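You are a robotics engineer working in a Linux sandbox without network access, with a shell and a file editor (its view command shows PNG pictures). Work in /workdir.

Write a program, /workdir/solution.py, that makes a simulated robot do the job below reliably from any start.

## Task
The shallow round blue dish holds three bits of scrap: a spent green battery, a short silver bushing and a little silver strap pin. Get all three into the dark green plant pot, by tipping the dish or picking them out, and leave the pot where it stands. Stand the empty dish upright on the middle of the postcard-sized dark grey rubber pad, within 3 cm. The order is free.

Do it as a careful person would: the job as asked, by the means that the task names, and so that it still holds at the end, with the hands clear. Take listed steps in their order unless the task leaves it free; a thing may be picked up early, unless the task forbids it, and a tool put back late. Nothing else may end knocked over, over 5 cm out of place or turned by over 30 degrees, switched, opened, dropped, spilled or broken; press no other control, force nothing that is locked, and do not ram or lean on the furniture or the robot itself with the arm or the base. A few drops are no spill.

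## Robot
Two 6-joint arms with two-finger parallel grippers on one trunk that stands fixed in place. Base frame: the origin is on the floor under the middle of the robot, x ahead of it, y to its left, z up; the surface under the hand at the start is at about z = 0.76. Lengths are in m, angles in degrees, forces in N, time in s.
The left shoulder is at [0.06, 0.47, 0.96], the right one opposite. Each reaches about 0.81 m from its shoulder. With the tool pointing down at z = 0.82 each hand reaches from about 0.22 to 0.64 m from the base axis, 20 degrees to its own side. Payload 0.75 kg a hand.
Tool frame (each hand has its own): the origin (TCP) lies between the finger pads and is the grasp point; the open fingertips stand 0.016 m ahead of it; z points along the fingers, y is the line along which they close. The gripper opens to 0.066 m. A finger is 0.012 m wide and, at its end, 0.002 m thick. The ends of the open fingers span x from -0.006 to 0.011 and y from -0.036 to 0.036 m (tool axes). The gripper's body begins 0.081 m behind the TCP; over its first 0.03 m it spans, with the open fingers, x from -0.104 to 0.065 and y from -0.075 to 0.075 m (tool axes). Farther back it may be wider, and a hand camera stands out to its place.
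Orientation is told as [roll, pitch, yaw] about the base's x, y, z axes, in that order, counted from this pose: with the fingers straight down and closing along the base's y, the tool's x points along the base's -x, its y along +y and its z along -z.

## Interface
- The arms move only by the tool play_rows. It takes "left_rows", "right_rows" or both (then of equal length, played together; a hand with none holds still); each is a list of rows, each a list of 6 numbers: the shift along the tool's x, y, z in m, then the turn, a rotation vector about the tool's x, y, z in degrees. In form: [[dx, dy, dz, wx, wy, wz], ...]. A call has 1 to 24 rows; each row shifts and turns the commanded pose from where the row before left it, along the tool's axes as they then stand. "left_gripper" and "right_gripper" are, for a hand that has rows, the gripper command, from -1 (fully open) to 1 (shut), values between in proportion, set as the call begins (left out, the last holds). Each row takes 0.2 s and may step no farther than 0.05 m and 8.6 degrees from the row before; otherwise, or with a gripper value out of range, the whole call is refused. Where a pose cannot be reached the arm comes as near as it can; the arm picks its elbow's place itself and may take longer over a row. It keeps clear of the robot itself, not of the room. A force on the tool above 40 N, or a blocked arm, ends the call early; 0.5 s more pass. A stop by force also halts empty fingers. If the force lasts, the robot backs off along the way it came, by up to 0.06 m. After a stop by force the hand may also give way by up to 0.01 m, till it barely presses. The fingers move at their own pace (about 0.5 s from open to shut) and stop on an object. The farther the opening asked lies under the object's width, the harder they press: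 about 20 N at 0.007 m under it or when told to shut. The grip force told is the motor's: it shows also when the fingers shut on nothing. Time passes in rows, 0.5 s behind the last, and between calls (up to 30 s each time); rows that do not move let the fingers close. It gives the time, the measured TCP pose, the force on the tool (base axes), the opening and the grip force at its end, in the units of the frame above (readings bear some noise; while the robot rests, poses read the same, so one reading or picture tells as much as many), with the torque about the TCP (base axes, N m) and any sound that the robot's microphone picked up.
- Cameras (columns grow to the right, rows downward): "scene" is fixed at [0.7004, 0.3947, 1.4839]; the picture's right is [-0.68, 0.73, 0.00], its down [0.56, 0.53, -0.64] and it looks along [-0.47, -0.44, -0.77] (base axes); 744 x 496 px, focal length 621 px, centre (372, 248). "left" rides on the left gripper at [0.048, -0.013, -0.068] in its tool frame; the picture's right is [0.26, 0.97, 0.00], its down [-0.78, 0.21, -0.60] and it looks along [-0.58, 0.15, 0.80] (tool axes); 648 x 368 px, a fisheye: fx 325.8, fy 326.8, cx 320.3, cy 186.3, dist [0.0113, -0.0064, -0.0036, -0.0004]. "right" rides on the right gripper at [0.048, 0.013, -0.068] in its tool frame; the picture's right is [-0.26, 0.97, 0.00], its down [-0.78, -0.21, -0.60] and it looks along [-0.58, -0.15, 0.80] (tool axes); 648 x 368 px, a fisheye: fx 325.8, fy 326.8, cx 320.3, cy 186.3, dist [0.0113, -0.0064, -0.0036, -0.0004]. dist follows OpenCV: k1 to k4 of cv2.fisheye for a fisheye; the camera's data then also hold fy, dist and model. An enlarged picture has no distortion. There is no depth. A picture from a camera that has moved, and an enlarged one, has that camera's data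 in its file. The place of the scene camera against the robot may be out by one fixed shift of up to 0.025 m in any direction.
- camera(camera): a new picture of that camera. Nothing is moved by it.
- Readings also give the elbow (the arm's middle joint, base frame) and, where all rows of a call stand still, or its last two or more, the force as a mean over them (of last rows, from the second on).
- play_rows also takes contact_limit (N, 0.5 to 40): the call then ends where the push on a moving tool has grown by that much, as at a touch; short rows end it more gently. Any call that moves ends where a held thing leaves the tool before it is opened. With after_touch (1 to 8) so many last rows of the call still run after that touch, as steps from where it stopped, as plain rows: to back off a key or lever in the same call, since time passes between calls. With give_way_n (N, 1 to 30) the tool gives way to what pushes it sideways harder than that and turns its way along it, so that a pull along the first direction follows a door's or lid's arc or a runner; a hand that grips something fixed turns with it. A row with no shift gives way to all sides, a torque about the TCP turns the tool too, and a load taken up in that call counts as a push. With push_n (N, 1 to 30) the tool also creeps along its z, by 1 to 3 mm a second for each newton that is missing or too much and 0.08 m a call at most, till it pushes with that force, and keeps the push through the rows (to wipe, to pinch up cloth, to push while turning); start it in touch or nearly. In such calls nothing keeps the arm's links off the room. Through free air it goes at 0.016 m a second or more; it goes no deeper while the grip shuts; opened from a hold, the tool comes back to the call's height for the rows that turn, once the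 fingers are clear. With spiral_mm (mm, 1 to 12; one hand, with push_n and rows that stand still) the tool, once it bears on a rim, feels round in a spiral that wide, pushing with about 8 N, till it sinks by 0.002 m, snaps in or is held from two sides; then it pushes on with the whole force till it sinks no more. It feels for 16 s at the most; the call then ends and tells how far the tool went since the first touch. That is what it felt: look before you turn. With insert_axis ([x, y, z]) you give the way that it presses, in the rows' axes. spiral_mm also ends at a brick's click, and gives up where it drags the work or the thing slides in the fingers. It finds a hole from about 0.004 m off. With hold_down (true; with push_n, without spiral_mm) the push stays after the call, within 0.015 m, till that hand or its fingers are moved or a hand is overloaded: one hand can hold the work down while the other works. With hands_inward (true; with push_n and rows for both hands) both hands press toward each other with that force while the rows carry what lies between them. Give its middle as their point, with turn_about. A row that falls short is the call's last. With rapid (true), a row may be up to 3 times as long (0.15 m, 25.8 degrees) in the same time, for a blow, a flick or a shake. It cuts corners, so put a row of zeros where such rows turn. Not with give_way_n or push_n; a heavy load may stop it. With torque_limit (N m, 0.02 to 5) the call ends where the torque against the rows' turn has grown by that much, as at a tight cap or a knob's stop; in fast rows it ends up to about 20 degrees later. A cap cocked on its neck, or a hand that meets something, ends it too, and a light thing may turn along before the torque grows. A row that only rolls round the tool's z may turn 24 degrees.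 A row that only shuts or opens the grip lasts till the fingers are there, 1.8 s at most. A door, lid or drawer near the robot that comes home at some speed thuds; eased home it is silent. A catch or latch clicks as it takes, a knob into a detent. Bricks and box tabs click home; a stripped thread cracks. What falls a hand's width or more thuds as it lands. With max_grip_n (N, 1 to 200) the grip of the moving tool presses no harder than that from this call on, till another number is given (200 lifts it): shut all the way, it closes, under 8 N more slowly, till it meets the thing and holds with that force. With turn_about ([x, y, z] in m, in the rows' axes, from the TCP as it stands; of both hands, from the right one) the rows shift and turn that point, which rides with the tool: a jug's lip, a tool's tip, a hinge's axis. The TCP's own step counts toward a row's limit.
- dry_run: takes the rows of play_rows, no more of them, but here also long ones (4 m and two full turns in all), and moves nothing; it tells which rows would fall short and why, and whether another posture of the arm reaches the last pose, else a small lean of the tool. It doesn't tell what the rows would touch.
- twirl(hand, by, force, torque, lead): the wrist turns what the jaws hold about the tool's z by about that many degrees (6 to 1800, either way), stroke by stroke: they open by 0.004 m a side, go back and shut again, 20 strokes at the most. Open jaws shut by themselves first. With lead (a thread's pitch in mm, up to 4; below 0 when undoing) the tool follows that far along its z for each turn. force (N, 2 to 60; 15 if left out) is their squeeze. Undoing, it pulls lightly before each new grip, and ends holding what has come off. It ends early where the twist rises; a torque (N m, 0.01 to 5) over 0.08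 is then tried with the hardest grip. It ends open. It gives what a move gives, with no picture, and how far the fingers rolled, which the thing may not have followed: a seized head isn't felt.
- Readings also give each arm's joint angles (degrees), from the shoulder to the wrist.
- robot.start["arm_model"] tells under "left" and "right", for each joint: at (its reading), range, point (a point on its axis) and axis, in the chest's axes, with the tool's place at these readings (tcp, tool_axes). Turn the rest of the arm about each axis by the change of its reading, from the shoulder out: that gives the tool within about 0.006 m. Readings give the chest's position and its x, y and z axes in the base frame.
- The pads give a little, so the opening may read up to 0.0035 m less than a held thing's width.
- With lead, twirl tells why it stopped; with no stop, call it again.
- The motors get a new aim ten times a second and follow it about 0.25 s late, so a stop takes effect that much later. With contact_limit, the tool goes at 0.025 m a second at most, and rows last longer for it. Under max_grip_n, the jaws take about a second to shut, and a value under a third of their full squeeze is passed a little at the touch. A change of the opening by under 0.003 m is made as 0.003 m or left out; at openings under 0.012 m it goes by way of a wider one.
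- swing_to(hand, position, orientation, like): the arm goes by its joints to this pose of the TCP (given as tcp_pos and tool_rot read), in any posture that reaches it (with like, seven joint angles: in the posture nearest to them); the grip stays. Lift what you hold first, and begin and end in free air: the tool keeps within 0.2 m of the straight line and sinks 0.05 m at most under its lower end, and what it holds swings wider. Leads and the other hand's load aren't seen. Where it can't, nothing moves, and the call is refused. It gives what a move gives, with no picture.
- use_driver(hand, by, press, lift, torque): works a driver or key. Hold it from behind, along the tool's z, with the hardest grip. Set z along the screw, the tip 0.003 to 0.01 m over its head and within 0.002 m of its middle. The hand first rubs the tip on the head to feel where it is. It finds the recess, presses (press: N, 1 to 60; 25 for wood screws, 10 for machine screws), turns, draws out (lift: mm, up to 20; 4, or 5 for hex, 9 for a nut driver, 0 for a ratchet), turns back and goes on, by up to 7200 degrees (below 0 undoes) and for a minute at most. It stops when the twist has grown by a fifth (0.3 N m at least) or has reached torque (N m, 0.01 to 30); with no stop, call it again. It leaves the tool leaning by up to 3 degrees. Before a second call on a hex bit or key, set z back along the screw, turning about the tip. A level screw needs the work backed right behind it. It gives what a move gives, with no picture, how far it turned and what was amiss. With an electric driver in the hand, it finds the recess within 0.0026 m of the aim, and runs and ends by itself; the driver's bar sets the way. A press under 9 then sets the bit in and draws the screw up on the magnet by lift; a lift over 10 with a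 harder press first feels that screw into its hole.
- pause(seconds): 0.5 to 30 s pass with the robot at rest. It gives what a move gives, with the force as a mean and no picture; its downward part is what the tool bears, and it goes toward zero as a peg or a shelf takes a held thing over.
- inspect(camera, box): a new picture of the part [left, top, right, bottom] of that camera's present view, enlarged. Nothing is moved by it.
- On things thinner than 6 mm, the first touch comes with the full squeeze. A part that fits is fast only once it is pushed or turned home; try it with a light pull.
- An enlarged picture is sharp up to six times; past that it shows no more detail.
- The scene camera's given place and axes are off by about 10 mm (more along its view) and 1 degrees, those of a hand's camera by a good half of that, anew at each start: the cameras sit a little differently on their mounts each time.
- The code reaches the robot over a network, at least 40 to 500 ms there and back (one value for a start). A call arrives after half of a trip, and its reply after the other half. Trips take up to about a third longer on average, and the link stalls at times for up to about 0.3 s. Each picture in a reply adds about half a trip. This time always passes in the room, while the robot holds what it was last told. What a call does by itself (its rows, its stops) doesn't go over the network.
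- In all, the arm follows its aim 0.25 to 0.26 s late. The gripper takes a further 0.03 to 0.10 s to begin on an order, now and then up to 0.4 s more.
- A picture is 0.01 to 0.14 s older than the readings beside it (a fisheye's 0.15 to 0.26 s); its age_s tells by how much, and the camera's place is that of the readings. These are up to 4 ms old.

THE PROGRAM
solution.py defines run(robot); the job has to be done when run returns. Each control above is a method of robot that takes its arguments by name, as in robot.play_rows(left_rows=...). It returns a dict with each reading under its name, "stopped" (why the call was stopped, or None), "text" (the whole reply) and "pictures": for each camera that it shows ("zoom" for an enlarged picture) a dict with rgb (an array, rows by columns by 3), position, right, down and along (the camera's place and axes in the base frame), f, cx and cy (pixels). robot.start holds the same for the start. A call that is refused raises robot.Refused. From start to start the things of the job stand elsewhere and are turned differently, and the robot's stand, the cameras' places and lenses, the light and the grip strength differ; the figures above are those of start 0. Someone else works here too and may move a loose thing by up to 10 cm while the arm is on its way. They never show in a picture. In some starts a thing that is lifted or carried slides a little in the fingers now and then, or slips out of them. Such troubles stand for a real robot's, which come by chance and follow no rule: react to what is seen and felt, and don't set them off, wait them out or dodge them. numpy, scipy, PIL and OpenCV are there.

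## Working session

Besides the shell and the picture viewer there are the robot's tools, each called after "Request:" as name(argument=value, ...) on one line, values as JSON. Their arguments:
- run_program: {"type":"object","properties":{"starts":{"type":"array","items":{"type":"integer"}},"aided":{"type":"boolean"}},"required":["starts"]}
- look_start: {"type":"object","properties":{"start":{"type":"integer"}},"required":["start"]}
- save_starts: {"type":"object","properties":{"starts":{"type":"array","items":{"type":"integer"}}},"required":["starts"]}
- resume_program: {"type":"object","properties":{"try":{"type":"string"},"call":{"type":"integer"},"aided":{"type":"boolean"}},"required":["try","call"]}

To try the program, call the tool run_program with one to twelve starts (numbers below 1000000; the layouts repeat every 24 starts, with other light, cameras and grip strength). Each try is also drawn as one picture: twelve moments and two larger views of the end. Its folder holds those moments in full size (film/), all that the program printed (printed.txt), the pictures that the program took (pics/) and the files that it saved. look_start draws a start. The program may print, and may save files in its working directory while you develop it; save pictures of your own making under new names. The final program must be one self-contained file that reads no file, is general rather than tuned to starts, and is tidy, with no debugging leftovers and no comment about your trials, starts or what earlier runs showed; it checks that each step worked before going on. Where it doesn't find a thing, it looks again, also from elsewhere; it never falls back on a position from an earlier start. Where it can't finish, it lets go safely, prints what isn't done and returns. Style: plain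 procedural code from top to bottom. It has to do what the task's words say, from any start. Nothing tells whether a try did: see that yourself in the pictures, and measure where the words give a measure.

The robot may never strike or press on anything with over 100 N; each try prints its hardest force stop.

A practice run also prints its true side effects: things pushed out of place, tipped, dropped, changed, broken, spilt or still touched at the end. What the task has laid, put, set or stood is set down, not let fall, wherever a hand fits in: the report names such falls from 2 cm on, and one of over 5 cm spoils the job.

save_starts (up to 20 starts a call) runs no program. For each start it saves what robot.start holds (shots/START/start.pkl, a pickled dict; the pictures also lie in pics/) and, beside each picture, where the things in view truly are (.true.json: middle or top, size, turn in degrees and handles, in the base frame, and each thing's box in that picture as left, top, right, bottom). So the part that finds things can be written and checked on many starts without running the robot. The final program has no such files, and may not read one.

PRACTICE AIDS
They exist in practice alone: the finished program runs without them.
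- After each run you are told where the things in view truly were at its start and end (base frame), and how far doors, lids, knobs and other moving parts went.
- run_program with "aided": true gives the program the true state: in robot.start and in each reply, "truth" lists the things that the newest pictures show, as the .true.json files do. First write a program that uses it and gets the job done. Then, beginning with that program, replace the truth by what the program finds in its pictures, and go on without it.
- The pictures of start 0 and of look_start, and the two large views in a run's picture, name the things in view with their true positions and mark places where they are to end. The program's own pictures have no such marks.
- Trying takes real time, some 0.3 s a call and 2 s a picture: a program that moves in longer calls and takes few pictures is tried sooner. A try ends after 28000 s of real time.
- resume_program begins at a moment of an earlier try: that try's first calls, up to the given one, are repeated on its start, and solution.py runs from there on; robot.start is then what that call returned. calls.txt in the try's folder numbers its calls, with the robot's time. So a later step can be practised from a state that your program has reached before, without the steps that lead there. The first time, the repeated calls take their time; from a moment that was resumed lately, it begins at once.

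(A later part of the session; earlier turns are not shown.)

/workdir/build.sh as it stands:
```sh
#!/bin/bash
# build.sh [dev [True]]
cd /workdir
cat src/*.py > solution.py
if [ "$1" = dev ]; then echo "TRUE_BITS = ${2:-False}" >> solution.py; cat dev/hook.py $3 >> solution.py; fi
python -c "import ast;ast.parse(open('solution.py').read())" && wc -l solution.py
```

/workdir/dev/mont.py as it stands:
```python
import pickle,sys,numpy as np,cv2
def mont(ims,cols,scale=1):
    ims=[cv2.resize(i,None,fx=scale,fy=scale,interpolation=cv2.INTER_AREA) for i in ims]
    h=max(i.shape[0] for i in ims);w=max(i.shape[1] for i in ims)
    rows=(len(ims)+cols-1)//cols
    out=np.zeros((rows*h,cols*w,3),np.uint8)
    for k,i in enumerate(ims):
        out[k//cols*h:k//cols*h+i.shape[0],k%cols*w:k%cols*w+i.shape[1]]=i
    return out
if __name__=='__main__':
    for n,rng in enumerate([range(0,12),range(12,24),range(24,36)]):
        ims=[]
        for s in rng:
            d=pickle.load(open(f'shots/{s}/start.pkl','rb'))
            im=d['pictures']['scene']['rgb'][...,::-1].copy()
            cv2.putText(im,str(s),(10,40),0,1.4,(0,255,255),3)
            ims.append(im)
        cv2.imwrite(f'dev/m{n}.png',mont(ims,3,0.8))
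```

```bash
cd /workdir && cat src/4_motion.py && cat src/5_job.py
```

```text
# ---------------------------------------------------------------- the arms

def joints_for(hand, pose):
    """The joint angles for a pose, and how far the wrist is then from the shoulder."""
    tip, axes = pose
    wrist = tip - axes @ WRIST_TO_TIP - SHOULDER[hand]
    stretch = np.linalg.norm(wrist)
    bend = np.arccos(np.clip((stretch ** 2 - UPPER_ARM ** 2 - FOREARM ** 2) / (2 * UPPER_ARM * FOREARM), -1, 1))
    lift = np.arccos(wrist[2] / stretch) - np.arctan2(FOREARM * np.sin(bend), UPPER_ARM + FOREARM * np.cos(bend))
    turn = np.arctan2(wrist[1], wrist[0])
    m = (about_z(np.degrees(turn)) @ about_y(np.degrees(lift + bend))).T @ axes
    flex = np.arccos(np.clip(m[2, 2], -1, 1))
    return np.degrees([turn, lift, bend, np.arctan2(m[1, 2], m[0, 2]), flex, np.arctan2(m[2, 1], -m[2, 0])]), stretch


def pose_for(hand, joints):
    upper = about_z(joints[0]) @ about_y(joints[1])
    fore = upper @ about_y(joints[2])
    axes = fore @ about_z(joints[3]) @ about_y(joints[4]) @ about_z(joints[5])
    return SHOULDER[hand] + UPPER_ARM * upper[:, 2] + FOREARM * fore[:, 2] + axes @ WRIST_TO_TIP, axes


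def awkwardness(hand, pose, opening, pot):
    """0 for an easy pose. From about 1 on it comes near a limit of the arm, the pot, the base or the bench."""
    joints, stretch = joints_for(hand, pose)
    fingers = np.vstack([FINGER, KNUCKLE])
    points = np.vstack([BODY, SIGHT, finger_points(fingers, opening, 1), finger_points(fingers, opening, -1)])
    points = (points - TIP) @ pose[1].T + pose[0]
    above = points[:, 2] - pot[2]
    radii, depths = zip(*POT["rings"])
    beside = apart(points, pot) - np.interp(-above, depths, radii)
    from_pot = np.hypot(np.maximum(beside, 0), np.maximum(above, 0)) + np.minimum(np.maximum(beside, above), 0)
    from_base = np.maximum(points[:, 0] - BASE_FRONT, points[:, 2] - BASE_TOP)
    room = min(from_pot.min(), from_base.min(), points[:len(BODY), 2].min() - TABLE_Z - DISH["height"])
    excess = [(stretch - 0.556) / 0.018, (0.2 - stretch) / 0.02, (27 - joints[4]) / 10, (joints[4] - 112) / 8,
              (abs(joints[3]) - 135) / 20, (abs(joints[5]) - 150) / 10, (0.025 - room) / 0.01,
              (stretch - 0.592) / 0.0015, (0.01 - room) / 0.002]
    return np.sum(np.maximum(excess, 0) ** 2)


def take_readings(arm, reply):
    hand = arm["hand"]
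    axes = Rotation.from_euler("xyz", reply[hand + "_tool_rot"], degrees=True).as_matrix() @ about_y(180)
    arm["pose"] = np.array(reply[hand + "_tcp_pos"]) + axes @ TIP, axes
    arm["opening"] = reply[hand + "_grip_width"]


def new_arm(robot, hand):
    """What is known of an arm: its pose, its last command, its joints' slack, its camera's place and its grip."""
    arm = {"robot": robot, "hand": hand, "bias": np.zeros(6), "rising": np.zeros(6, int), "mount_fit": 0.0,
           "shut_at": None}
    take_readings(arm, robot.start)
    tip, axes = arm["command"] = arm["pose"]
    mounted = moved_camera(robot.start["pictures"][hand], axes.T, TIP - axes.T @ tip)
    arm["mount"] = {key: mounted[key] for key in ("position", "right", "down", "along")}
    calibrate(arm, prepared(mounted))
    # Rows count from the commanded pose, which is known exactly only after it has been set once.
    with suppress(robot.Refused):
        take_readings(arm, robot.swing_to(hand=hand, position=list(robot.start[hand + "_tcp_pos"]),
                                          orientation=list(robot.start[hand + "_tool_rot"]),
                                          like=list(robot.start[hand + "_joint angles"])))
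    return arm


def calibrate(arm, pic):
    """Corrects the camera's place on the hand by the open fingers, if this picture shows them best so far."""
    if arm["mount_fit"] < 0.95:
        pic = {**pic, **arm["mount"]}
        rotation, shift, fit = fit_mount(pic, arm["opening"])
        if fit > max(arm["mount_fit"], 0.75):
            pic = moved_camera(pic, rotation, shift)
            arm["mount"], arm["mount_fit"] = {key: pic[key] for key in arm["mount"]}, fit


def steps_between(start, end, parts):
    """The poses at these parts of the straight way from start to end."""
    turn = Rotation.from_matrix(start[1].T @ end[1]).as_rotvec()
    return [(start[0] + part * (end[0] - start[0]), start[1] @ Rotation.from_rotvec(part * turn).as_matrix())
            for part in parts]


def row_between(start, end):
    shift = start[1].T @ (end[0] - end[1] @ TIP - start[0] + start[1] @ TIP)
    return np.append(shift, Rotation.from_matrix(start[1].T @ end[1]).as_rotvec(degrees=True))


def rows_needed(row, step, turn):
    return int(max(np.linalg.norm(row[:3]) / step, np.linalg.norm(row[3:]) / turn)) + 1


def eased(count):
    """Parts of a way that begin and end slowly, and are nowhere longer than one in count."""
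    parts = np.linspace(0, 1, int(1.5 * count) + 2)[1:]
    return parts * parts * (3 - 2 * parts)


def wrapped(angles):
    return (angles + 180) % 360 - 180


def follow(arm, poses, touching=False):
    """Takes the hand through the poses, with each joint's command ahead by its slack. False if it was stopped."""
    hand, commands = arm["hand"], [arm["command"]]
    last = joints_for(hand, arm["pose"])[0]
    for pose in poses:
        joints = joints_for(hand, pose)[0]
        change = wrapped(joints - last)
        moves = np.abs(change) > 0.12
        arm["rising"][moves], last[moves] = change[moves] > 0, joints[moves]
        scale = np.array([1, apart(pose[0], SHOULDER[hand]) + 0.02, 1, 1, 1, 1])
        aim = joints + scale * (SLACK[arm["rising"], range(6)] + arm["bias"])
        command = pose_for(hand, aim)
        count = rows_needed(row_between(commands[-1], command), 0.04, 8.0)
        commands += steps_between(commands[-1], command, np.arange(1, count + 1) / count)
    commands.append(commands[-1])
    rows = [row_between(a, b).tolist() for a, b in zip(commands, commands[1:])]
    for first in range(0, len(rows), 24):
        reply = arm["robot"].play_rows(**{hand + "_rows": rows[first:first + 24]})
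        take_readings(arm, reply)
        if reply["stopped"]:
            arm["command"] = arm["pose"]
            return False
    arm["command"] = commands[-1]
    if not touching:
        short = wrapped(joints - joints_for(hand, arm["pose"])[0]) / scale
        arm["bias"] = np.clip(arm["bias"] + 0.4 * short, -2, 2)
    return True


def move(arm, tip, axes=None, step=0.02, touching=False):
    """Moves the fingertips along a straight line, by about step in each row."""
    goal = tip, arm["pose"][1] if axes is None else axes
    count = rows_needed(row_between(arm["pose"], goal), step, 6.0)
    return follow(arm, steps_between(arm["pose"], goal, eased(count)), touching)


def travel(arm, pose, height=TRAVEL_Z):
    """Rises to the height, crosses over to above the pose, turning each joint the direct way, and comes down."""
    hand, (tip, axes) = arm["hand"], arm["pose"]
    if apart(tip, pose[0]) < 0.1 and tip[2] > VIEW_Z - 0.015:
        height = min(height, VIEW_Z)
    if tip[2] < height - 0.015 and not move(arm, within_reach(hand, np.append(tip[:2], height), axes)):
        return False
    above = np.append(pose[0][:2], max(height, pose[0][2])), pose[1]
    start, end = joints_for(hand, arm["pose"])[0], joints_for(hand, above)[0]
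    count = int(max(np.abs(end - start).max() / 7, np.linalg.norm(above[0] - arm["pose"][0]) / 0.03)) + 1
    poses = []
    for part in eased(count):
        axes = pose_for(hand, start + part * (end - start))[1]
        poses.append((within_reach(hand, arm["pose"][0] + part * (above[0] - arm["pose"][0]), axes), axes))
    if above[0][2] > pose[0][2]:
        poses += steps_between(above, pose, eased(rows_needed(row_between(above, pose), 0.02, 6.0)))
    return follow(arm, poses)


def feel_down(arm, lowest):
    """Lowers the fingertips in small steps till they stay behind, or down to the lowest height."""
    tip, axes = arm["pose"]
    for z in np.arange(tip[2] - 0.003, lowest, -0.003):
        if not follow(arm, [(np.append(tip[:2], z), axes)], touching=True) or arm["pose"][0][2] > z + 0.006:
            return


def within_reach(hand, tip, axes):
    """The fingertips' place, drawn in level toward the shoulder where the arm would else be stretched out."""
    wrist = tip - axes @ WRIST_TO_TIP - SHOULDER[hand]
    level, most = np.hypot(*wrist[:2]), np.sqrt(max(0.575 ** 2 - wrist[2] ** 2, 0.0))
    return tip - np.append(wrist[:2], 0.0) * max(1 - most / level, 0.0)


def set_opening(arm, opening):
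    """Opens or shuts the fingers. Where they were shut is kept, so that what they hold can be put back."""
    hand = arm["hand"]
    grip = float(np.clip(1 - 2 * opening / FULL_OPENING, -1, 1))
    take_readings(arm, arm["robot"].play_rows(**{hand + "_rows": [[0.0] * 6] * 3, hand + "_gripper": grip}))
    arm["shut_at"] = arm["pose"] if opening == 0.0 else None


def holding(arm):
    return arm["shut_at"] is not None and 0.0015 < arm["opening"] < 0.021


def look(arm):
    """A picture from the hand's camera, in the frame of the arm's readings, without the fingers and what they hold."""
    hand, (tip, axes) = arm["hand"], arm["pose"]
    pic = prepared(arm["robot"].camera(camera=hand)["pictures"][hand])
    if arm["opening"] > 0.06:
        calibrate(arm, pic)
    hidden = [finger_points(part, arm["opening"], side) for part in (FINGER, KNUCKLE) for side in (-1, 1)]
    if holding(arm):
        hidden.append(TIP + np.array(list(product((-0.03, 0.03), (-0.008, 0.008), (-0.012, 0.004)))))
    pic = masked({**pic, **arm["mount"]}, hidden, 4)
    return {**moved_camera(pic, axes, tip - axes @ TIP), "tip": tip}


# ---------------------------------------------------------------- looking about

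def place_of(bench, name):
    """Where the arms should expect a thing: where the scene camera last saw it, corrected by what a hand saw."""
    return bench["seen"][name] + bench["offset"]


def dish_and_pot(bench, offset=0.0):
    return {name: bench["seen"][name] + offset for name in ("dish", "pot")}


def park(arm, choice=0):
    """Takes the hand up and aside. Choice 0 is the spot where it hides least from the scene camera."""
    hand = arm["hand"]
    sight = np.linspace(arm["robot"].start["pictures"]["scene"]["position"], [0.4, 0.0, TABLE_Z], 30)
    spots = []
    for heading in np.sign(SHOULDER[hand][1]) * np.array([0.0, 40.0, 80.0]):
        tip = SHOULDER[hand] + about_z(heading) @ [0.25, 0.0, 0.07]
        room = min(np.linalg.norm(sight - tip - up * UP, axis=1).min() for up in (0.0, 0.12, 0.25))
        spots.append((-min(room, 0.3), (tip, tool_axes(heading + 180))))
    pose = sorted(spots, key=lambda spot: spot[0])[choice][1]
    for _ in range(3):
        if np.linalg.norm(arm["pose"][0] - pose[0]) < 0.05 or travel(arm, pose):
            return


def view_axes(arm, tip, pot):
    """Tool axes with the camera on top, so that it sees what lies under the fingertips: (cost, axes)."""
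    hand, options = arm["hand"], []
    now = joints_for(hand, arm["pose"])[0]
    for aside, pitch in product(range(-60, 61, 10), range(25, 76, 5)):
        axes = tool_axes(bearing(tip - SHOULDER[hand]) + aside, pitch)
        way = np.abs(joints_for(hand, (tip, axes))[0] - now).max()
        options.append((awkwardness(hand, (tip, axes), arm["opening"], pot) + (pitch / 60) ** 2 + way / 600, axes))
    return cheapest(options)


def note_things(bench, pic, with_pad):
    """Notes the things that the picture shows and gives their names."""
    seen = {name: find_round(pic, name)[0] for name in ("dish", "pot")}
    seen["pad"] = find_pad(pic, seen["dish"]) if with_pad else None
    seen = {name: place - bench["offset"] * ("tip" in pic) for name, place in seen.items() if place is not None}
    bench["seen"].update(seen)
    return set(seen)


def scene_picture(bench):
    return prepared(bench["robot"].camera(camera="scene")["pictures"]["scene"])


def survey(bench, needed):
    """Looks over the bench; while a needed thing is missing, again with the hands aside, then with their cameras."""
    missing = set(needed) - note_things(bench, scene_picture(bench), "pad" in needed)
    for choice in (0, 1):
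        if missing:
            for arm in bench["arms"]:
                park(arm, choice)
            missing -= note_things(bench, scene_picture(bench), "pad" in missing)
    for arm in bench["arms"]:
        for x, y in ((0.3, 0.06), (0.42, 0.16), (0.44, 0.0)):
            tip = np.array([x, y * np.sign(SHOULDER[arm["hand"]][1]), 1.0])
            if missing and travel(arm, (tip, view_axes(arm, tip, np.zeros(3))[1])):
                pic = look(arm)
                missing -= note_things(bench, pic, "pad" in missing)
                if not missing or y == 0.0:
                    park(arm)
    if missing:
        raise RuntimeError("could not find the " + " and the ".join(sorted(missing)))


def overview(bench, needed):
    for arm in bench["arms"]:
        park(arm)
    survey(bench, needed)


def view_dish(arm, bench):
    """The dish's place, and a level picture of it from right above, between the open fingers."""
    set_opening(arm, FULL_OPENING)
    aside = np.zeros(3)
    for attempt in range(8):
        expected = place_of(bench, "dish")
        tip = np.append((expected + aside)[:2], VIEW_Z)
        travel(arm, (tip, view_axes(arm, tip, place_of(bench, "pot"))[1]))
        pic = look(arm)
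        dish, lean = find_round(pic, "dish", expected)
        if dish is None:
            bench["offset"] = np.zeros(3)
            survey(bench, ["dish"])
        elif arm["mount_fit"]:
            survey(bench, ["dish"] if apart(dish, expected) > 0.015 else [])
            bench["offset"] = dish - bench["seen"]["dish"]
            if apart(dish, tip) < 0.02:
                return dish, moved_camera(pic, lean.T, pic["tip"] - lean.T @ pic["tip"])
        # From over the bare wood beside the dish, the fingers stand out better and hide another part of it.
        away = bearing(place_of(bench, "dish") - place_of(bench, "pot")) + 70 * (attempt % 3 - 1)
        aside = about_z(away) @ [0.07, 0.0, 0.0] * (not arm["mount_fit"] or dish is None and attempt > 1)
    raise RuntimeError("the hand's camera does not get a clear view of the dish")


def home_in(arm, find, place, offsets, axes, tolerance):
    """Brings the fingertips to each offset from a thing in turn, and looks at it from each with find(picture, near).

    At the last one it corrects until they are within the tolerance. Gives the thing's place, or None if it is gone.
    """
    for index, offset in enumerate(offsets + offsets[-1:] * 3):
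        if not move(arm, place + offset, axes, 0.012):
            return None
        expected, place = place, find(look(arm), place)
        if place is None or apart(place, expected) > 0.03:
            return None
        if index >= len(offsets) - 1 and apart(place + offset, arm["pose"][0]) < tolerance:
            return place
    return place if apart(place + offset, arm["pose"][0]) < 2.5 * tolerance else None
< truncated lines 312-354 >
...ot):
    """The bit to take next, and the tool axes for it. A long one is preferred, since it hems in the others."""
    options = []
    for bit in bits:
        cost, axes = plan_pick(arm["hand"], bit, [other for other in bits if other is not bit], pot, dish)
        options.append((cost - 100 * np.linalg.norm(bit["half"]), bit, axes))
    return cheapest(options)[1:]


def plan_release(arm, pot):
    """How high over the pot's rim and with which tool axes to let go: (cost, height, axes)."""
    options = []
    for height in (0.0, 0.01, 0.02, 0.03):
        cost, axes = view_axes(arm, pot + (height + 0.02) * UP, pot)
        options.append((cost + 20 * height, height, axes))
    return cheapest(options)


def fetch_cost(arm, place, pot):
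    """How hard it is for the arm to take a bit from the place to the pot."""
    return plan_pick(arm["hand"], round_bit(place), [], pot)[0] + plan_release(arm, pot)[0]


def pinch_bit(arm, tip, axes):
    """Goes down the last stretch and shuts the fingers. True if they hold something thicker than the dish's wall."""
    if move(arm, tip, axes, 0.008, touching=True):
        set_opening(arm, 0.0)
    return holding(arm) and arm["opening"] > 0.005


def let_go(arm):
    """Opens the fingers and draws them back till they are higher than the pot."""
    set_opening(arm, PICK_OPENING)
    tip, axes = arm["pose"]
    if tip[2] < CLEAR_Z - 0.01:
        move(arm, tip + (CLEAR_Z - tip[2]) * rise_of(axes))


def pick_from_dish(arm, dish, bit, axes):
    """Picks up a bit, steering by the dish's rim, as the fingers hide the bit itself. True if it is held."""
    offset = np.append((bit["place"] - dish)[:2], PICK_HEIGHT - DISH_DEPTH)
    set_opening(arm, PICK_OPENING)
    if not travel(arm, (dish + offset + 0.04 * UP, axes), VIEW_Z):
        return False
    dish = home_in(arm, finder("dish"), dish, [offset + 0.04 * UP, offset + 0.024 * UP], axes, 0.002)
    return dish is not None and pinch_bit(arm, dish + offset, axes)


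def strays_below(arm, bench, spot, zone):
    """Looks down on a spot on the bench, from clear of the dish and the pot, and gives the bits in the zone."""
    things = dish_and_pot(bench, bench["offset"])
    tip = np.append(spot[:2], VIEW_Z)
    for place in things.values():
        tip += about_z(bearing(tip - place)) @ [max(0.085 - apart(tip, place), 0.0), 0.0, 0.0]
    cost, axes = view_axes(arm, tip, things["pot"])
    set_opening(arm, FULL_OPENING)
    return find_strays(look(arm), things, zone, spot[2]) if cost < HOPELESS and travel(arm, (tip, axes)) else []


def pick_from_bench(arm, bench, spot):
    """Picks up the bit that lies on the bench near the spot, if a closer look bears it out."""
    things = dish_and_pot(bench, bench["offset"])

    def find(pic, near):
        places = [bit["place"] for bit in find_strays(pic, things, zone_around(near, 0.06), near[2])]
        return min(places, key=lambda place: apart(place, near), default=None)

    bits = sorted(strays_below(arm, bench, spot, zone_around(spot, 0.06)), key=lambda bit: apart(bit["place"], spot))
    if not bits:
        return False
    rim = [round_bit(place) for place in things["dish"] + circle(0.038, 36)]
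    cost, axes = plan_pick(arm["hand"], bits[0], bits[1:] + rim, things["pot"])
    # The fingers go in and out along their own length, as the pot's rim may overhang the bit.
    rise = rise_of(axes)
    clear = bits[0]["place"] + (CLEAR_Z - TABLE_Z) * rise
    set_opening(arm, PICK_OPENING)
    if cost > HOPELESS or not travel(arm, (clear, axes)):
        return False
    place = home_in(arm, find, bits[0]["place"], [0.05 * rise], axes, 0.005)
    if place is None:
        return False
    # A bit is too small to tell its distance, so the bench's height is felt before the last aim is taken.
    move(arm, place + 0.015 * rise, axes, 0.008)
    feel_down(arm, place[2] - 0.02)
    corner = np.abs(axes[2, :2]) @ [0.005, PICK_OPENING / 2]
    place = home_in(arm, find, np.append(place[:2], arm["pose"][0][2] - corner), [0.03 * rise], axes, 0.004)
    return place is not None and pinch_bit(arm, place + (corner + 0.001) * UP, axes) and move(arm, clear, axes)


def put_back(arm):
    """Sets what the hand holds down where it was picked up."""
    tip, axes = arm["shut_at"]
    if travel(arm, (tip + (CLEAR_Z - tip[2]) * rise_of(axes), axes)) and move(arm, tip + 0.025 * rise_of(axes), axes):
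        move(arm, tip + 0.015 * UP, axes, 0.008)
        feel_down(arm, tip[2] - 0.002)
    let_go(arm)


def off_pot(arm, pot):
    """How far beside the pot's middle a new picture shows the fingertips, or None if it does not show the pot."""
    pot = find_round(look(arm), "pot", pot)[0]
    return None if pot is None else apart(arm["pose"][0], pot)


def drop_in_pot(arm, bench):
    """Carries the held bit to the pot's mouth and lets go. False if the bit got lost or the pot was not reached."""
    for attempt in range(5):
        expected = place_of(bench, "pot")
        cost, height, axes = plan_release(arm, expected)
        if cost > OUT_OF_REACH:
            return False
        # The fingers hide much of a pot that is right under them, so it is looked at from short of it.
        back = rise_of(axes) - UP
        far, near = [up * UP + back * min(up, most / np.linalg.norm(back))
                     for up, most in ((0.06, 0.11), (0.042, 0.05))]
        arrived = travel(arm, (expected + far, axes))
        if not holding(arm):
            return False
        pot = find_round(look(arm), "pot", expected)[0] if arrived else None
        if pot is None:
            survey(bench, ["pot"])
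            continue
        bench["seen"]["pot"] = pot - bench["offset"]
        pot = home_in(arm, finder("pot"), pot, [near], axes, 0.015) if apart(pot, expected) < 0.035 else None
        if pot is not None and move(arm, pot + near[2] * UP, axes) and move(arm, pot + height * UP, axes, 0.012):
            off = off_pot(arm, pot)
            if holding(arm) and (attempt > 1 if off is None else off < 0.013):
                set_opening(arm, arm["opening"] + 0.014)
                set_opening(arm, FULL_OPENING)
                off = off_pot(arm, pot)
                return off is not None and off < 0.035
    return False


def deliver(arm, bench, picked):
    """Follows up a pick: counts the bit once it is in the pot, and leaves the hand empty in any case."""
    if not picked:
        let_go(arm)
    elif drop_in_pot(arm, bench):
        bench["in_pot"] += 1
    elif holding(arm):
        put_back(arm)
    else:
        bench["lost_at"] = arm["pose"][0] - bench["offset"]
        let_go(arm)


def suspects(bench, lost_at):
    """Yields places where a stray bit seems to lie: by the scene camera, then by a hand's, from round dish and pot."""
    overview(bench, ["dish", "pot"])
    things, zone = dish_and_pot(bench), zone_around(lost_at, ROLL_REACH)
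    for bit in find_strays(scene_picture(bench), things, zone, TABLE_Z):
        yield bit["place"] + bench["offset"]
    spots = np.vstack([place + circle(0.1, 5) for place in things.values()])
    for spot in [lost_at, *sorted(spots, key=lambda spot: apart(spot, lost_at))]:
        spot = np.append(spot[:2], TABLE_Z) + bench["offset"]
        _, arm = handiest(bench, lambda arm: view_axes(arm, np.append(spot[:2], VIEW_Z), place_of(bench, "pot"))[0])
        for bit in strays_below(arm, bench, spot, zone):
            yield bit["place"]


def fetch_stray(bench):
    """Searches the bench for a missing bit and takes it to the pot. True if one was picked up."""
    tried = []
    for spot in suspects(bench, bench["lost_at"]):
        lay_there_before = find_strays(*bench["first_sight"], zone_around(spot - bench["offset"], 0.04), TABLE_Z)
        if not lay_there_before and sum(apart(spot, other) < 0.025 for other in tried) < 3:
            tried.append(spot)
            cost, arm = handiest(bench, lambda arm: fetch_cost(arm, spot, place_of(bench, "pot")))
            picked = cost < 2 * HOPELESS and pick_from_bench(arm, bench, spot)
            deliver(arm, bench, picked)
            if picked:
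                return True
    return False


def bring_dish_in(bench):
    """Carries the dish to where one hand reaches both it and the pot: onto the pad, if that will do."""
    dish, pot = place_of(bench, "dish"), place_of(bench, "pot")
    options = []
    for spot in [place_of(bench, "pad")[:2], *product((0.3, 0.4), (-0.08, 0.0, 0.08))]:
        spot = np.append(spot, dish[2])
        cost = min(fetch_cost(arm, spot - DISH_DEPTH * UP, pot) for arm in bench["arms"])
        cost += min(plan_carry(hand, dish, spot, pot)[0] for hand in HANDS) + 2 * bool(options)
        options.append((cost + 100 * (apart(spot, pot) < 0.12 or apart(spot, dish) < 0.03), spot))
    carry_dish(bench, cheapest(options)[1] - bench["offset"])
    overview(bench, ["dish", "pot"])


def fill_pot(bench):
    """Takes bit after bit to the pot, until the dish shows empty and all are counted or no more can be found."""
    least_glitter, dish_moves = SURE_GLITTER, 0
    for _ in range(4 * BITS):
        floor, pot = place_of(bench, "dish") - DISH_DEPTH * UP, place_of(bench, "pot")
        cost, arm = handiest(bench, lambda arm: fetch_cost(arm, floor, pot))
        if cost < AWKWARD or dish_moves > 1:
            dish, pic = view_dish(arm, bench)
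            bits = find_bits(pic, dish - DISH_DEPTH * UP, 0.039, least_glitter)[:max(BITS - bench["in_pot"], 1)]
            if not bits:
                if bench["in_pot"] >= BITS or least_glitter == FAINT_GLITTER:
                    return
                least_glitter = SURE_GLITTER if fetch_stray(bench) else FAINT_GLITTER
                continue
            bit, axes = choose_bit(arm, bits, dish, place_of(bench, "pot"))
            if awkwardness(arm["hand"], (bit["place"], axes), PICK_OPENING, place_of(bench, "pot")) < OUT_OF_REACH:
                deliver(arm, bench, pick_from_dish(arm, dish, bit, axes))
                least_glitter = SURE_GLITTER
                continue
        if dish_moves > 1:
            return
        bring_dish_in(bench)
        dish_moves += 1


# ---------------------------------------------------------------- carrying the dish

def rim_grip(side, flip):
    """A pinch on the dish's wall on the side with this bearing: the fingertips' offset from the dish, and axes."""
    axes = tool_axes(side + 90 * flip, 0.0, flip * DISH_WALL_LEAN)
    return about_z(side) @ [0.0435, 0.0, 0.0] + 0.012 * axes[:, 2], axes


def plan_carry(hand, dish, goal, pot):
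    """The best way to take the dish round the pot: (cost, poses from the pinch to the set-down)."""
    parts = np.linspace(0, 1, 9)[:, None]
    across = np.cross(UP, goal - dish) / max(apart(goal, dish), 0.05)
    ways = []
    for bulge in np.arange(-0.18, 0.19, 0.03):
        way = dish + parts * (goal - dish) + np.sin(np.pi * parts) * bulge * across
        gap = apart(way, pot) - DISH["rings"][0][0] - POT["rings"][0][0]
        wanted = np.minimum(0.045, np.minimum(gap[0] + apart(way, dish) / 3, gap[-1] + apart(way, goal) / 3))
        excess = np.append((wanted - gap) / 0.015, (BASE_FRONT + 0.09 - way[1:-1, 0]) / 0.02)
        ways.append((np.sum(np.maximum(excess, 0) ** 2) + (bulge / 0.12) ** 2, way))
    options = []
    turns = range(-90, 91, 30)
    for (cost, way), first, last, flip in product(sorted(ways, key=lambda way: way[0])[:2], turns, turns, (-1, 1)):
        poses = []
        for place, part in zip(way, parts[:, 0]):
            offset, axes = rim_grip(bearing(place - SHOULDER[hand]) + 180 + first + part * (last - first), flip)
            poses.append((place + offset, axes))
        cost += max(awkwardness(hand, pose, RIM_OPENING, pot) for pose in poses)
        options.append((cost + (first / 120) ** 2 + ((last - first) / 120) ** 2, poses))
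    return cheapest(options)


def carry_dish(bench, goal):
    """Pinches the dish's wall, carries the dish low to the goal (as the scene camera sees it) and sets it down."""
    def plan(arm, dish):
        way = np.append((goal - bench["seen"]["dish"])[:2], 0.0)
        return plan_carry(arm["hand"], dish, dish + way, place_of(bench, "pot"))

    _, arm = handiest(bench, lambda arm: plan(arm, place_of(bench, "dish"))[0])
    dish, _ = view_dish(arm, bench)
    cost, poses = plan(arm, dish)
    offset, axes = poses[0][0] - dish, poses[0][1]
    set_opening(arm, RIM_OPENING)
    if cost > HOPELESS or not travel(arm, (dish + offset - 0.05 * axes[:, 2], axes), VIEW_Z):
        return
    dish = home_in(arm, finder("dish"), dish, [offset - 0.05 * axes[:, 2], offset - 0.025 * axes[:, 2]], axes, 0.002)
    if dish is None or not move(arm, dish + offset, axes, 0.008):
        return
    set_opening(arm, 0.0)
    level = arm["pose"][0][2]
    if holding(arm) and move(arm, arm["pose"][0] + CARRY_HEIGHT * UP, step=0.008):
        shift = dish + offset + CARRY_HEIGHT * UP - poses[0][0]
        poses = [(tip + shift, axes) for tip, axes in poses]
        count = sum(rows_needed(row_between(a, b), 0.02, 5.0) for a, b in zip(poses, poses[1:]))
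        stations = eased(count) * (len(poses) - 1.001)
        follow(arm, [steps_between(*poses[int(at):int(at) + 2], [at % 1])[0] for at in stations])
    if holding(arm):
        move(arm, np.append(arm["pose"][0][:2], level - 0.001), step=0.006, touching=True)
    set_opening(arm, 0.023)
    move(arm, arm["pose"][0] - 0.06 * arm["pose"][1][:, 2], step=0.01)


def dish_on_pad(bench):
    overview(bench, ["dish", "pot", "pad"])
    return apart(bench["seen"]["dish"], bench["seen"]["pad"]) < 0.015


def place_dish(bench):
    """Carries the dish to the pad until it is seen to stand on its middle. True if it does."""
    for _ in range(5):
        if dish_on_pad(bench):
            return True
        carry_dish(bench, bench["seen"]["pad"])
    return dish_on_pad(bench)


# ---------------------------------------------------------------- the job

def run(robot):
    bench = {"robot": robot, "arms": [new_arm(robot, hand) for hand in HANDS], "seen": {}, "offset": np.zeros(3),
             "in_pot": 0}
    placed = False
    try:
        overview(bench, ["dish", "pot", "pad"])
        bench["first_sight"] = prepared(robot.start["pictures"]["scene"]), dish_and_pot(bench)
        bench["lost_at"] = bench["seen"]["dish"]
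        # A bit that could not be got at may lie free once the dish has been moved, hence a second round.
        for _ in range(2):
            if bench["in_pot"] < BITS:
                placed = False
                fill_pot(bench)
                placed = place_dish(bench)
    except (RuntimeError, robot.Refused) as trouble:
        print("Stopped:", trouble)
    for arm in bench["arms"]:
        if holding(arm):
            put_back(arm)
        park(arm)
    if bench["in_pot"] < BITS:
        print(f"Not done: only {bench['in_pot']} of the {BITS} bits are known to be in the pot.")
    if not placed:
        print("Not done: the dish is not known to stand on the middle of the pad.")
```

```bash
cd /workdir && sed -n 112,165p src/5_job.py && cat src/3_bits.py && cat dev/t_round.py dev/t_one.py dev/hook.py && ls runs
```

```text
        if place is None or apart(place, expected) > 0.03:
            return None
        if index >= len(offsets) - 1 and apart(place + offset, arm["pose"][0]) < tolerance:
            return place
    return place if apart(place + offset, arm["pose"][0]) < 2.5 * tolerance else None


def finder(name):
    """A find for home_in that looks for the dish or the pot."""
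    return lambda pic, near: find_round(pic, name, near)[0]


def handiest(bench, cost_for):
    """The arm that has it easiest: (cost, arm). The other one gets out of its way."""
    cost, arm = cheapest([(cost_for(arm), arm) for arm in bench["arms"]])
    for other in bench["arms"]:
        if other is not arm:
            park(other)
    return cost, arm


# ---------------------------------------------------------------- taking the bits to the pot

def plan_pick(hand, bit, others, pot, dish=None):
    """Tool axes across a bit's length, with the fingers clear of other bits and the dish's wall: (cost, axes)."""
    length, lie = np.linalg.norm(bit["half"]), bearing(bit["half"])
    fingertips = np.array(list(product((-0.006, 0.0, 0.006), (-1, 1), [0.0]))) * [1, PICK_OPENING / 2 + 0.002, 1]
    obstacles = [other["place"] + part * other["half"] for other in others for part in np.linspace(-1, 1, 7)]
    options = []
    for heading in lie + np.arange(0, 360, 10):
        fingers = bit["place"] + fingertips @ about_z(heading).T
        gaps = [min((apart(fingers, point).min() for point in obstacles), default=1.0) - BIT_RADIUS - 0.002,
                1.0 if dish is None else DISH_FLOOR_RADIUS + 0.002 - apart(fingers, dish).max()]
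        cost = np.sum((np.maximum(0.005 - np.array(gaps), 0) / 0.003) ** 2)
        cost += (length * np.sin(np.radians(heading - lie)) / 0.003) ** 2
        cost += 0.3 * (1 - np.cos(np.radians(heading - bearing(bit["place"] - SHOULDER[hand]))))
        options.append((cost, heading))
    least = cheapest(options)[0]
    leaning = []
    for (cost, heading), pitch, roll in product(options, range(-24, 31, 6), (-10, -5, 0, 5, 10)):
        if cost < least + 6:
            axes = tool_axes(heading, pitch, roll)
            cost += awkwardness(hand, (bit["place"], axes), PICK_OPENING, pot)
            leaning.append((cost + ((pitch - 4) / 18) ** 2 + (roll / 8) ** 2, axes))
    return cheapest(leaning)


def choose_bit(arm, bits, dish, pot):
    """The bit to take next, and the tool axes for it. A long one is preferred, since it hems in the others."""
    options = []
    for bit in bits:
        cost, axes = plan_pick(arm["hand"], bit, [other for other in bits if other is not bit], pot, dish)
        options.append((cost - 100 * np.linalg.norm(bit["half"]), bit, axes))
    return cheapest(options)[1:]


# ---------------------------------------------------------------- finding the bits

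def round_bit(place):
    return {"place": place, "half": np.zeros(3)}


def blob_of(weight, places):
    """The middle of the weighted cells, the level direction of their length, and their spread along and across it."""
    weight, places = weight[weight > 0], places[weight > 0]
    spread, directions = np.linalg.eigh(np.cov(places[:, :2].T, aweights=weight, bias=True))
    return weight @ places / weight.sum(), np.append(directions[:, 1], 0.0), np.sqrt(np.maximum(spread[::-1], 0))


def smoothed(mask, gap, least):
    """The mask with gaps of up to so many cells filled, and without what is narrower than the least cells."""
    for operation, size in ((cv2.MORPH_CLOSE, gap), (cv2.MORPH_OPEN, least)):
        disc = cv2.getStructuringElement(cv2.MORPH_ELLIPSE, (size, size))
        mask = cv2.morphologyEx(mask.astype(np.float32), operation, disc)
    return mask


def glitter(rgb, inside):
    """Which cells lie on an edge, and how much the cells around each one hold hard edges of every direction.

    Chrome mirrors the room in small, hard patches. The sheen on glaze is soft, and the grain of wood runs one way.
    """
    dx, dy = np.gradient(np.log(rgb + 0.25 * rgb.mean() + 1), axis=(0, 1))
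    steepness = np.sqrt((dx ** 2 + dy ** 2).mean(-1))
    weight = ramp(steepness, 0.04, 0.09) * inside / (steepness ** 2 + 1e-9)
    xx, xy, yy = [cv2.GaussianBlur(weight * (a * b).mean(-1), (0, 0), 8) for a, b in ((dx, dx), (dx, dy), (dy, dy))]
    return ramp(steepness, 0.015, 0.05) * inside, xx + yy - np.hypot(xx - yy, 2 * xy)


def find_bits(pic, spot, radius, least_glitter):
    """The bits within the radius of a spot on a level surface, the surest first.

    Each has its place on the surface and, as a vector, half of what it is longer than wide.
    """
    rgb, usable, places = top_view(pic, zone_around(spot, radius + 0.011), spot[2] + BIT_RADIUS, 0.0005)
    inside, places = usable & (apart(places, spot) < radius), places - BIT_RADIUS * UP
    ground = cv2.medianBlur(rgb.astype(np.uint8), 41).astype(float)
    tints = [colour @ [2.0, -1.0, -1.0] / colour.sum(-1).clip(60) for colour in (rgb, ground)]
    foreign = np.maximum(ramp(np.abs(rgb - ground).max(-1) / (rgb.mean() + 1), 0.1, 0.3),
                         ramp(np.abs(tints[0] - tints[1]), 0.1, 0.2))
    bits = []

    green = smoothed((likeness(rgb, "battery") > 0.5) & inside, 1, 5)
    if green.sum() > 400:
        middle, direction, _ = blob_of(green, places)
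        along, across, _ = np.moveaxis((places - middle) @ about_z(bearing(direction)), -1, 0)
        ends = np.percentile(along[green > 0], [1, 99])
        # Beyond one end of the green sleeve lies the silver cap.
        silver = [(rgb.min(-1) * foreign)[np.hypot(along - end, across) < 0.004].sum()
                  for end in ends + [-0.005, 0.005]]
        shift = ends[0] + BATTERY_LENGTH / 2 if silver[1] > silver[0] else ends[1] - BATTERY_LENGTH / 2
        bits.append({"place": middle + shift * direction, "half": direction * (BATTERY_LENGTH / 2 - BIT_RADIUS)})
        inside &= (np.abs(along - shift) > BATTERY_LENGTH / 2 + 0.004) | (np.abs(across) > BIT_RADIUS + 0.003)

    while len(bits) < BITS:
        edges, score = glitter(rgb, inside)
        if score.max() < least_glitter:
            break
        solid = ramp(smoothed(foreign * smoothed(edges, 21, 1) * inside, 7, 11), 0.4, 0.8) + 1e-6
        middle = peak = places[np.unravel_index(np.argmax(score), score.shape)]
        for _ in range(3):
            middle, direction, spread = blob_of(solid * (apart(places, middle) < 0.0105), places)
        bits.append({"place": middle, "half": direction * 3 * max(spread[0] - 1.4 * spread[1], 0.0)})
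        inside &= (apart(places, middle) > 0.0105) & (apart(places, peak) > 0.005)
    return bits


def find_strays(pic, things, zone, z):
    """The bits in the zone on the bench (at height z), the likeliest first. things tells where dish and pot are.

    Such a bit is green, or greyer than the wood on all sides of it, or far brighter than the pad on all sides of it.
    """
    clear = cv2.erode(top_view(pic, zone, z + BIT_RADIUS, 0.001)[1].astype(np.uint8), np.ones((11, 11), np.uint8))
    bodies, pivot = [], pic.get("tip", np.zeros(3))
    for name, expected in things.items():
        place, lean = find_round(pic, name, expected)
        if place is None or "tip" not in pic:
            bodies.append(round_body(expected, name, 0.015 if "tip" in pic else 0.008))
        else:
            bodies.append((round_body(place, name, 0.001) - pivot) @ lean.T + pivot)
    pic = masked(pic, bodies, 2)
    rgb, usable, places = top_view(pic, zone, z + BIT_RADIUS, 0.001)
    total = rgb.sum(-1) + 30
    looks = np.dstack([(rgb[..., 2] - rgb[..., 0]) / total, 0.12 * np.log(total)])
    seen = cv2.GaussianBlur(usable.astype(np.float32), (0, 0), 2)
    looks = cv2.GaussianBlur(looks * usable[..., None], (0, 0), 2) / (seen[..., None] + 1e-6)
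    lead, sides = np.ones(looks.shape), np.zeros(usable.shape)
    for shift in np.round(circle(14, 16)[:, :2]).astype(int):
        beside = np.roll(usable, shift, (0, 1))
        lead = np.where(beside[..., None], np.minimum(lead, looks - np.roll(looks, shift, (0, 1))), lead)
        sides += beside
    score = np.maximum(lead[..., 0], lead[..., 1] * (looks[..., 0] > -0.2)) * (sides > 8) * (seen > 0.9) * clear
    green = ramp((rgb[..., 1] - rgb[..., [0, 2]].max(-1)) / total, 0.08, 0.14) * usable
    score = np.maximum(score, 0.25 * cv2.GaussianBlur(green, (0, 0), 4))
    strays = []
    while len(strays) < BITS and score.max() > 0.07:
        speck = places[np.unravel_index(np.argmax(score), score.shape)] - BIT_RADIUS * UP
        bits = [bit for bit in find_bits(pic, speck, 0.04, 0.04)
                if apart(bit["place"], speck) < BIT_RADIUS + np.linalg.norm(bit["half"])]
        strays.append(bits[0] if bits else round_bit(speck))
        score[apart(places, strays[-1]["place"]) < 0.02 + np.linalg.norm(strays[-1]["half"])] = 0
    return strays
import sys;sys.path.insert(0,'/workdir/dev')
from v import *
import time
_fo=fit_outline;F={}
def fit_outline(*a):
    r=_fo(*a);F['f']=r[1:];return r
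import v as V; V.fit_outline=fit_outline
tag=sys.argv[1].replace('_',' ');name=tag.split()[1]
rows=[]
for f in sorted(sum((glob.glob('/workdir/runs/'+p+'/log.pkl') for p in sys.argv[2:]),[])):
    L=pickle.load(open(f,'rb'))
    idx=[i for i,e in enumerate(L) if e['tag']==tag]
    for i in idx:
        e=L[i];pic={**prepared(e['pic']),'usable':e['usable'].astype(np.float32)}
        p,lean=find_round(pic,name,e['near']);old=e['place']
        d=None if p is None or old is None else (p-old)*1000
        if d is not None: rows.append([*d,F['f'][1]])
        if d is None and (p is None)!=(old is None) or d is not None and (np.abs(d).max()>1.5 or F['f'][1]<0.8): print(f.split('/')[-2],i,'old',old,'new-old',None if d is None else d.round(1),p is not None,np.round(F['f'],2))
r=np.array(rows);print(len(r),r.mean(0).round(2),r.std(0).round(2))
import sys;sys.path.insert(0,'/workdir/dev')
from v import *
import v
run,idx=sys.argv[1].split(':');L=load(run);ims=[]
for i in map(int,idx.split(',')):
    e=L[i];pic={**prepared(e['pic']),'usable':e['usable'].astype(np.float32)};name=e['tag'].split()[1]
    fo=v.fit_outline
    def f(pic,outline,guess,spread,reach):
        r=fo(pic,outline,guess,spread,reach);print(i,np.round(guess,3),'->',r[0].round(3),round(r[1],2),round(r[2],2),'reach',round(reach))
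        im=pic['rgb'][...,::-1].copy();w=np.clip(pic['warmth']*150+60,0,255).astype(np.uint8);im=(im*(0.6+0.4*pic['usable'][...,None])*1.3).clip(0,255).astype(np.uint8)
        pa,n=outline(np.array(guess,float));px=pa(np.array(guess,float));ed,fd=v.edges_along(pic,px,n,reach)
        for u in px:cv2.circle(im,tuple(u.round().astype(int)),1,(255,255,0),-1)
        for u in ed[fd]:cv2.circle(im,tuple(u.round().astype(int)),1,(0,0,255),-1)
        for u in outline(r[0])[0](r[0]):cv2.circle(im,tuple(u.round().astype(int)),1,(0,255,0),-1)
        ims.append(im[:240,170:490]);return r
    v.fit_outline=f;v.find_round(pic,name,e['near']);v.fit_outline=fo
cv2.imwrite('dev/a.png',mont(ims,2,2))


# ================= development hooks
import pickle as _pk, builtins as _b
np.set_printoptions(suppress=True, precision=4, linewidth=220)
_MV = []
_LOG, _T = [], {"truth": None, "time": 0}
def _tr(*a):
    with open("trace.txt", "a") as f: _b.print("%6.1f" % _T["time"], *a, file=f)
def _true(n):
    for t in _T["truth"] or []:
        if t["name"] == n: return t
class _R:
    def __init__(s, r): s.r, s.start, s.Refused = r, r.start, r.Refused
    def __getattr__(s, n):
        def call(**k):
            r = getattr(s.r, n)(**k)
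            if "time" in r: _T["time"] = r["time"]; _T["last"] = r
            if r.get("truth") and r.get("pictures"): _T["truth"] = r["truth"]
            if r.get("stopped"): _tr("STOP", r["stopped"])
            if n == "camera": _T["raw"] = r
            return r
        return call
def _keep(tag, pic, **k):
    _LOG.append(dict(tag=tag, time=_T["time"], truth=_T["truth"], pic={a: b for a, b in pic.items() if a not in ("smooth", "warmth", "usable")}, usable=pic["usable"] > 0.5, **k))
_follow = follow
def follow(arm, poses, touching=False):
    q0 = joints_for(arm["hand"], arm["pose"])[0]; c0 = joints_for(arm["hand"], arm["command"])[0]
    ok = _follow(arm, poses, touching)
    _MV.append(dict(q0=q0, c0=c0, path=np.array([joints_for(arm["hand"], p)[0] for p in poses]), c=joints_for(arm["hand"], arm["command"])[0], q=joints_for(arm["hand"], arm["pose"])[0], rising=arm["rising"].copy(), touching=touching, ok=ok, hand=arm["hand"], reach=apart(poses[-1][0], SHOULDER[arm["hand"]]) + 0.02, F=_T["last"][arm["hand"] + "_force"], time=_T["time"]))
    q, st = joints_for(arm["hand"], arm["pose"])
    _tr("  go", arm["hand"][0], poses[-1][0].round(3), "err", ((arm["pose"][0] - poses[-1][0]) * 1000).round(1), "deg", Rotation.from_matrix(arm["pose"][1] @ poses[-1][1].T).as_rotvec(degrees=True).round(1), "q", q.round(0), "st %.3f" % st, "F", _T["last"][arm["hand"] + "_force"], "w", arm["opening"], "" if ok else "STOPPED")
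    return ok
_set_opening = set_opening
def set_opening(arm, o):
    p0, was = arm["pose"][0], arm["opening"]
    _set_opening(arm, o); _tr("  grip", round(o, 4), "->", arm["opening"], "drift", ((arm["pose"][0] - p0) * 1000).round(1))
    if 0.012 < was < 0.015 and o > was and p0[2] > 0.82 and TRUE_BITS and False:
        _keep("released", prepared(arm["robot"].camera(camera="scene")["pictures"]["scene"]))
_fo = fit_outline
def fit_outline(*a):
    r = _fo(*a); _T["fit"] = (round(float(r[1]), 2), round(float(r[2]), 2)); return r
_find_round = find_round
def find_round(pic, name, near=None):
    _T["fit"] = None
    p, lean = _find_round(pic, name, near)
    t = _true("pick dish" if name == "dish" else "plant pot")
    _keep(("hand " if "tip" in pic else "scene ") + name, pic, place=p, lean=lean, near=near) if "tip" in pic or name == "dish" else None
    _tr("see#%d" % (len(_LOG) - 1), "hand" if "tip" in pic else "scene", name, p, "lean", Rotation.from_matrix(lean).as_rotvec(degrees=True).round(1)[:2], _T["fit"], "vs true", None if t is None or p is None else ((p - [*t["centre"][:2], t["foot_top_z"][1]]) * 1000).round(0))
    return p, lean
_fit_mount = fit_mount
def fit_mount(pic, o):
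    m = _fit_mount(pic, o); _tr("mount", (m[1] * 1000).round(1), _T["fit"]); return m
def _true_bits(dish):
    d = _true("pick dish"); out = []
    for n in ("aa battery", "tuner bushing", "strap pin"):
        t = _true(n)
        if t and d and apart(t["centre"], np.array(d["centre"])) < 0.045 and t["centre"][2] < 0.8:
            half = about_z(t["yaw"]) @ [0.018, 0, 0] if n == "aa battery" else np.zeros(3)
            out.append({"place": np.append((dish + np.array(t["centre"]) - d["centre"])[:2], dish[2] - DISH_DEPTH), "half": half, "name": n})
    return out
_find_bits = find_bits
_glitter = glitter
def glitter(rgb, inside):
    r = _glitter(rgb, inside); _T.setdefault("gl", []).append(round(float(r[1].max()), 2)); return r
def find_bits(pic, spot, radius, least):
    _T["gl"] = []
    bits = _find_bits(pic, spot, radius, least)
    dish = spot + DISH_DEPTH * UP
    tb = _true_bits(dish) if radius == 0.039 else []
    if radius != 0.039: return bits
    _keep("bits", pic, place=dish, radius=radius, bits=bits)
    _tr("bits#%d" % (len(_LOG) - 1), spot, radius, _T["gl"], [(((b["place"] - dish)[:2] * 1000).round(1), (b["half"][:2] * 1000).round(0)) for b in bits], "true", [((b["place"] - dish)[:2] * 1000).round(0) for b in tb])
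    return bits
_strays = find_strays
def find_strays(pic, things, zone, z):
    r = _strays(pic, things, zone, z); _keep("stray", pic, things=things, zone=zone, z=z, found=r)
    _tr("strays#%d" % (len(_LOG) - 1), [(b["place"].round(3), (b["half"][:2] * 1000).round(0)) for b in r], "true", [t["centre"] for t in _T["truth"] or [] if t["name"] in ("aa battery", "tuner bushing", "strap pin") and apart(t["centre"], things["pot"]) > 0.03]); return r
def _wrap(name, show=lambda r: r):
    f = globals()[name]
    def g(*a, **k):
        r = f(*a, **k); _tr(name, "->", show(r)); return r
    globals()[name] = g
for _n in ("pick_from_dish", "pick_from_bench", "put_back", "feel_down", "bring_dish_in", "fetch_stray", "dish_on_pad", "drop_in_pot", "carry_dish", "home_in", "find_pad", "park"): _wrap(_n)
_pp = plan_pick
def plan_pick(hand, bit, others, pot, dish=None):
    r = _pp(hand, bit, others, pot, dish)
    if others or dish is not None: _tr("plan_pick", round(float(r[0]), 2), r[1][:, 1].round(2), r[1][:, 2].round(2))
    return r
_wrap("plan_release", lambda r: (round(float(r[0]), 2), r[1], round(float(np.degrees(np.arccos(-r[2][2, 2]))))))
_wrap("plan_carry", lambda r: round(float(r[0]), 2))
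_wrap("handiest", lambda r: (round(float(r[0]), 2), r[1]["hand"]))
_run = run
def run(robot):
    try: _run(_R(robot))
    finally:
        _pk.dump(_LOG, open("log.pkl", "wb")); _pk.dump(_MV, open("moves.pkl", "wb")); _tr("end")
003_start0
004_start0
004_start1
005_start2
005_start3
005_start4
005_start5
005_start6
005_start7
005_start8
005_start9
006_start10
006_start11
006_start12
006_start4
007_start0
007_start1
007_start3
008_start0
008_start17
009_start0
009_start10
009_start13
009_start19
009_start22
009_start7
010_start13
010_start19
010_start23
010_start5
011_start1
011_start11
011_start2
011_start3
011_start4
011_start6
011_start8
011_start9
012_start12
012_start14
012_start15
012_start16
012_start18
012_start19
012_start20
012_start21
013_start24
013_start25
013_start26
013_start27
013_start29
013_start32
014_start24
014_start26
014_start28
014_start30
014_start32
014_start33
015_start25
015_start26
015_start27
015_start28
015_start29
015_start32
016_start34
016_start35
016_start36
016_start37
017_start13
017_start17
017_start22
017_start23
017_start38
017_start39
018_start40
018_start41
018_start42
018_start43
018_start44
018_start45
018_start46
018_start47
018_start48
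018_start49
018_start50
018_start51
019_start44
```

```bash
cd /workdir && cat dev/v.py && ./build.sh && time python dev/t_round.py hand_pot '01[2-9]*' 2>&1 | tail -30
```

```text
# v.py cols scale run:idx,idx|tag ...   draws the logged pictures with masks and fits
import sys,pickle,glob;sys.path.insert(0,'/workdir/dev')
from mont import mont
exec(''.join(open(f).read() for f in sorted(glob.glob('/workdir/src/*.py'))))
def load(run): return pickle.load(open(glob.glob('/workdir/runs/'+run+'/log.pkl')[0],'rb'))
def draw(e,label):
    pic=e['pic'];im=pic['rgb'][...,::-1].copy()
    cs,_=cv2.findContours((~e['usable']).astype(np.uint8),cv2.RETR_LIST,cv2.CHAIN_APPROX_NONE);cv2.drawContours(im,cs,-1,(255,0,255),1)
    if e.get('place') is not None and 'lean' in e:
        th=DISH if 'dish' in e['tag'] else POT;pv=pic.get('tip',np.zeros(3))
        for r,d in th['rings'][::2]:
            for u in project(pic,(circle(r,48)-d*UP+e['place']-pv)@e['lean'].T+pv):cv2.circle(im,tuple(np.clip(u,-99,999).round().astype(int)),1,(0,255,0),-1)
    if im.shape[0]>368: im=cv2.resize(im,None,fx=368/im.shape[0],fy=368/im.shape[0],interpolation=cv2.INTER_AREA)
    cv2.putText(im,label+' '+e['tag'],(5,22),0,0.7,(0,255,255),2);return im
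if __name__=='__main__':
    ims=[]
    for a in sys.argv[3:]:
        run,sel=a.split(':');L=load(run)
        idx=[int(i) for i in sel.split(',')] if sel[0].isdigit() else [i for i,e in enumerate(L) if e['tag']==sel.replace('_',' ')]
        ims+=[draw(L[i],run.split('start')[-1]+'#%d'%i) for i in idx]
    cv2.imwrite('/workdir/dev/a.png',mont(ims,int(sys.argv[1]),float(sys.argv[2])))
1145 solution.py
012_start20 17 old [ 0.49042383 -0.03916737  0.84327091] new-old [0. 0. 0.] True [0.47 0.77]
013_start24 33 old [ 0.47255469 -0.10408376  0.84616038] new-old [0. 0. 0.] True [0.52 0.78]
013_start25 50 old [ 0.49637813 -0.01403655  0.85560617] new-old [0. 0. 0.] True [0.42 0.66]
013_start25 53 old [ 0.49849001 -0.01901061  0.84978593] new-old [0. 0. 0.] True [0.28 0.62]
014_start26 115 old [ 0.45987385 -0.07875962  0.84345421] new-old [0. 0. 0.] True [0.38 0.71]
014_start28 86 old [ 0.36874316 -0.13535076  0.83764332] new-old [0. 0. 0.] True [0.53 0.75]
014_start33 45 old [ 0.46300221 -0.13001865  0.83996434] new-old [0. 0. 0.] True [0.52 0.77]
015_start25 49 old [ 0.49789265 -0.02323705  0.84856927] new-old [0. 0. 0.] True [0.42 0.48]
015_start25 52 old [ 0.49866903 -0.02068304  0.85064881] new-old [0. 0. 0.] True [0.52 0.49]
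015_start25 58 old [ 0.49939922 -0.02651155  0.84590335] new-old [0. 0. 0.] True [0.53 0.47]
015_start26 34 old [ 0.44596978 -0.06541764  0.84684981] new-old [0. 0. 0.] True [0.35 0.67]
015_start32 34 old [ 0.45039922 -0.14068565  0.84498781] new-old [0. 0. 0.] True [0.31 0.73]
017_start38 6 old [ 0.44673452 -0.08441075  0.84747035] new-old [0. 0. 0.] True [0.44 0.15]
017_start38 21 old [ 0.44668906 -0.07263626  0.85774195] new-old [0. 0. 0.] True [0.42 0.33]
017_start39 8 old [ 0.39823983 -0.05158644  0.84298831] new-old [0. 0. 0.] True [0.78 0.05]
472 [0.   0.   0.   0.96] [0.   0.   0.   0.09]
real	1m4.544s
user	0m52.763s
sys	0m11.534s
```

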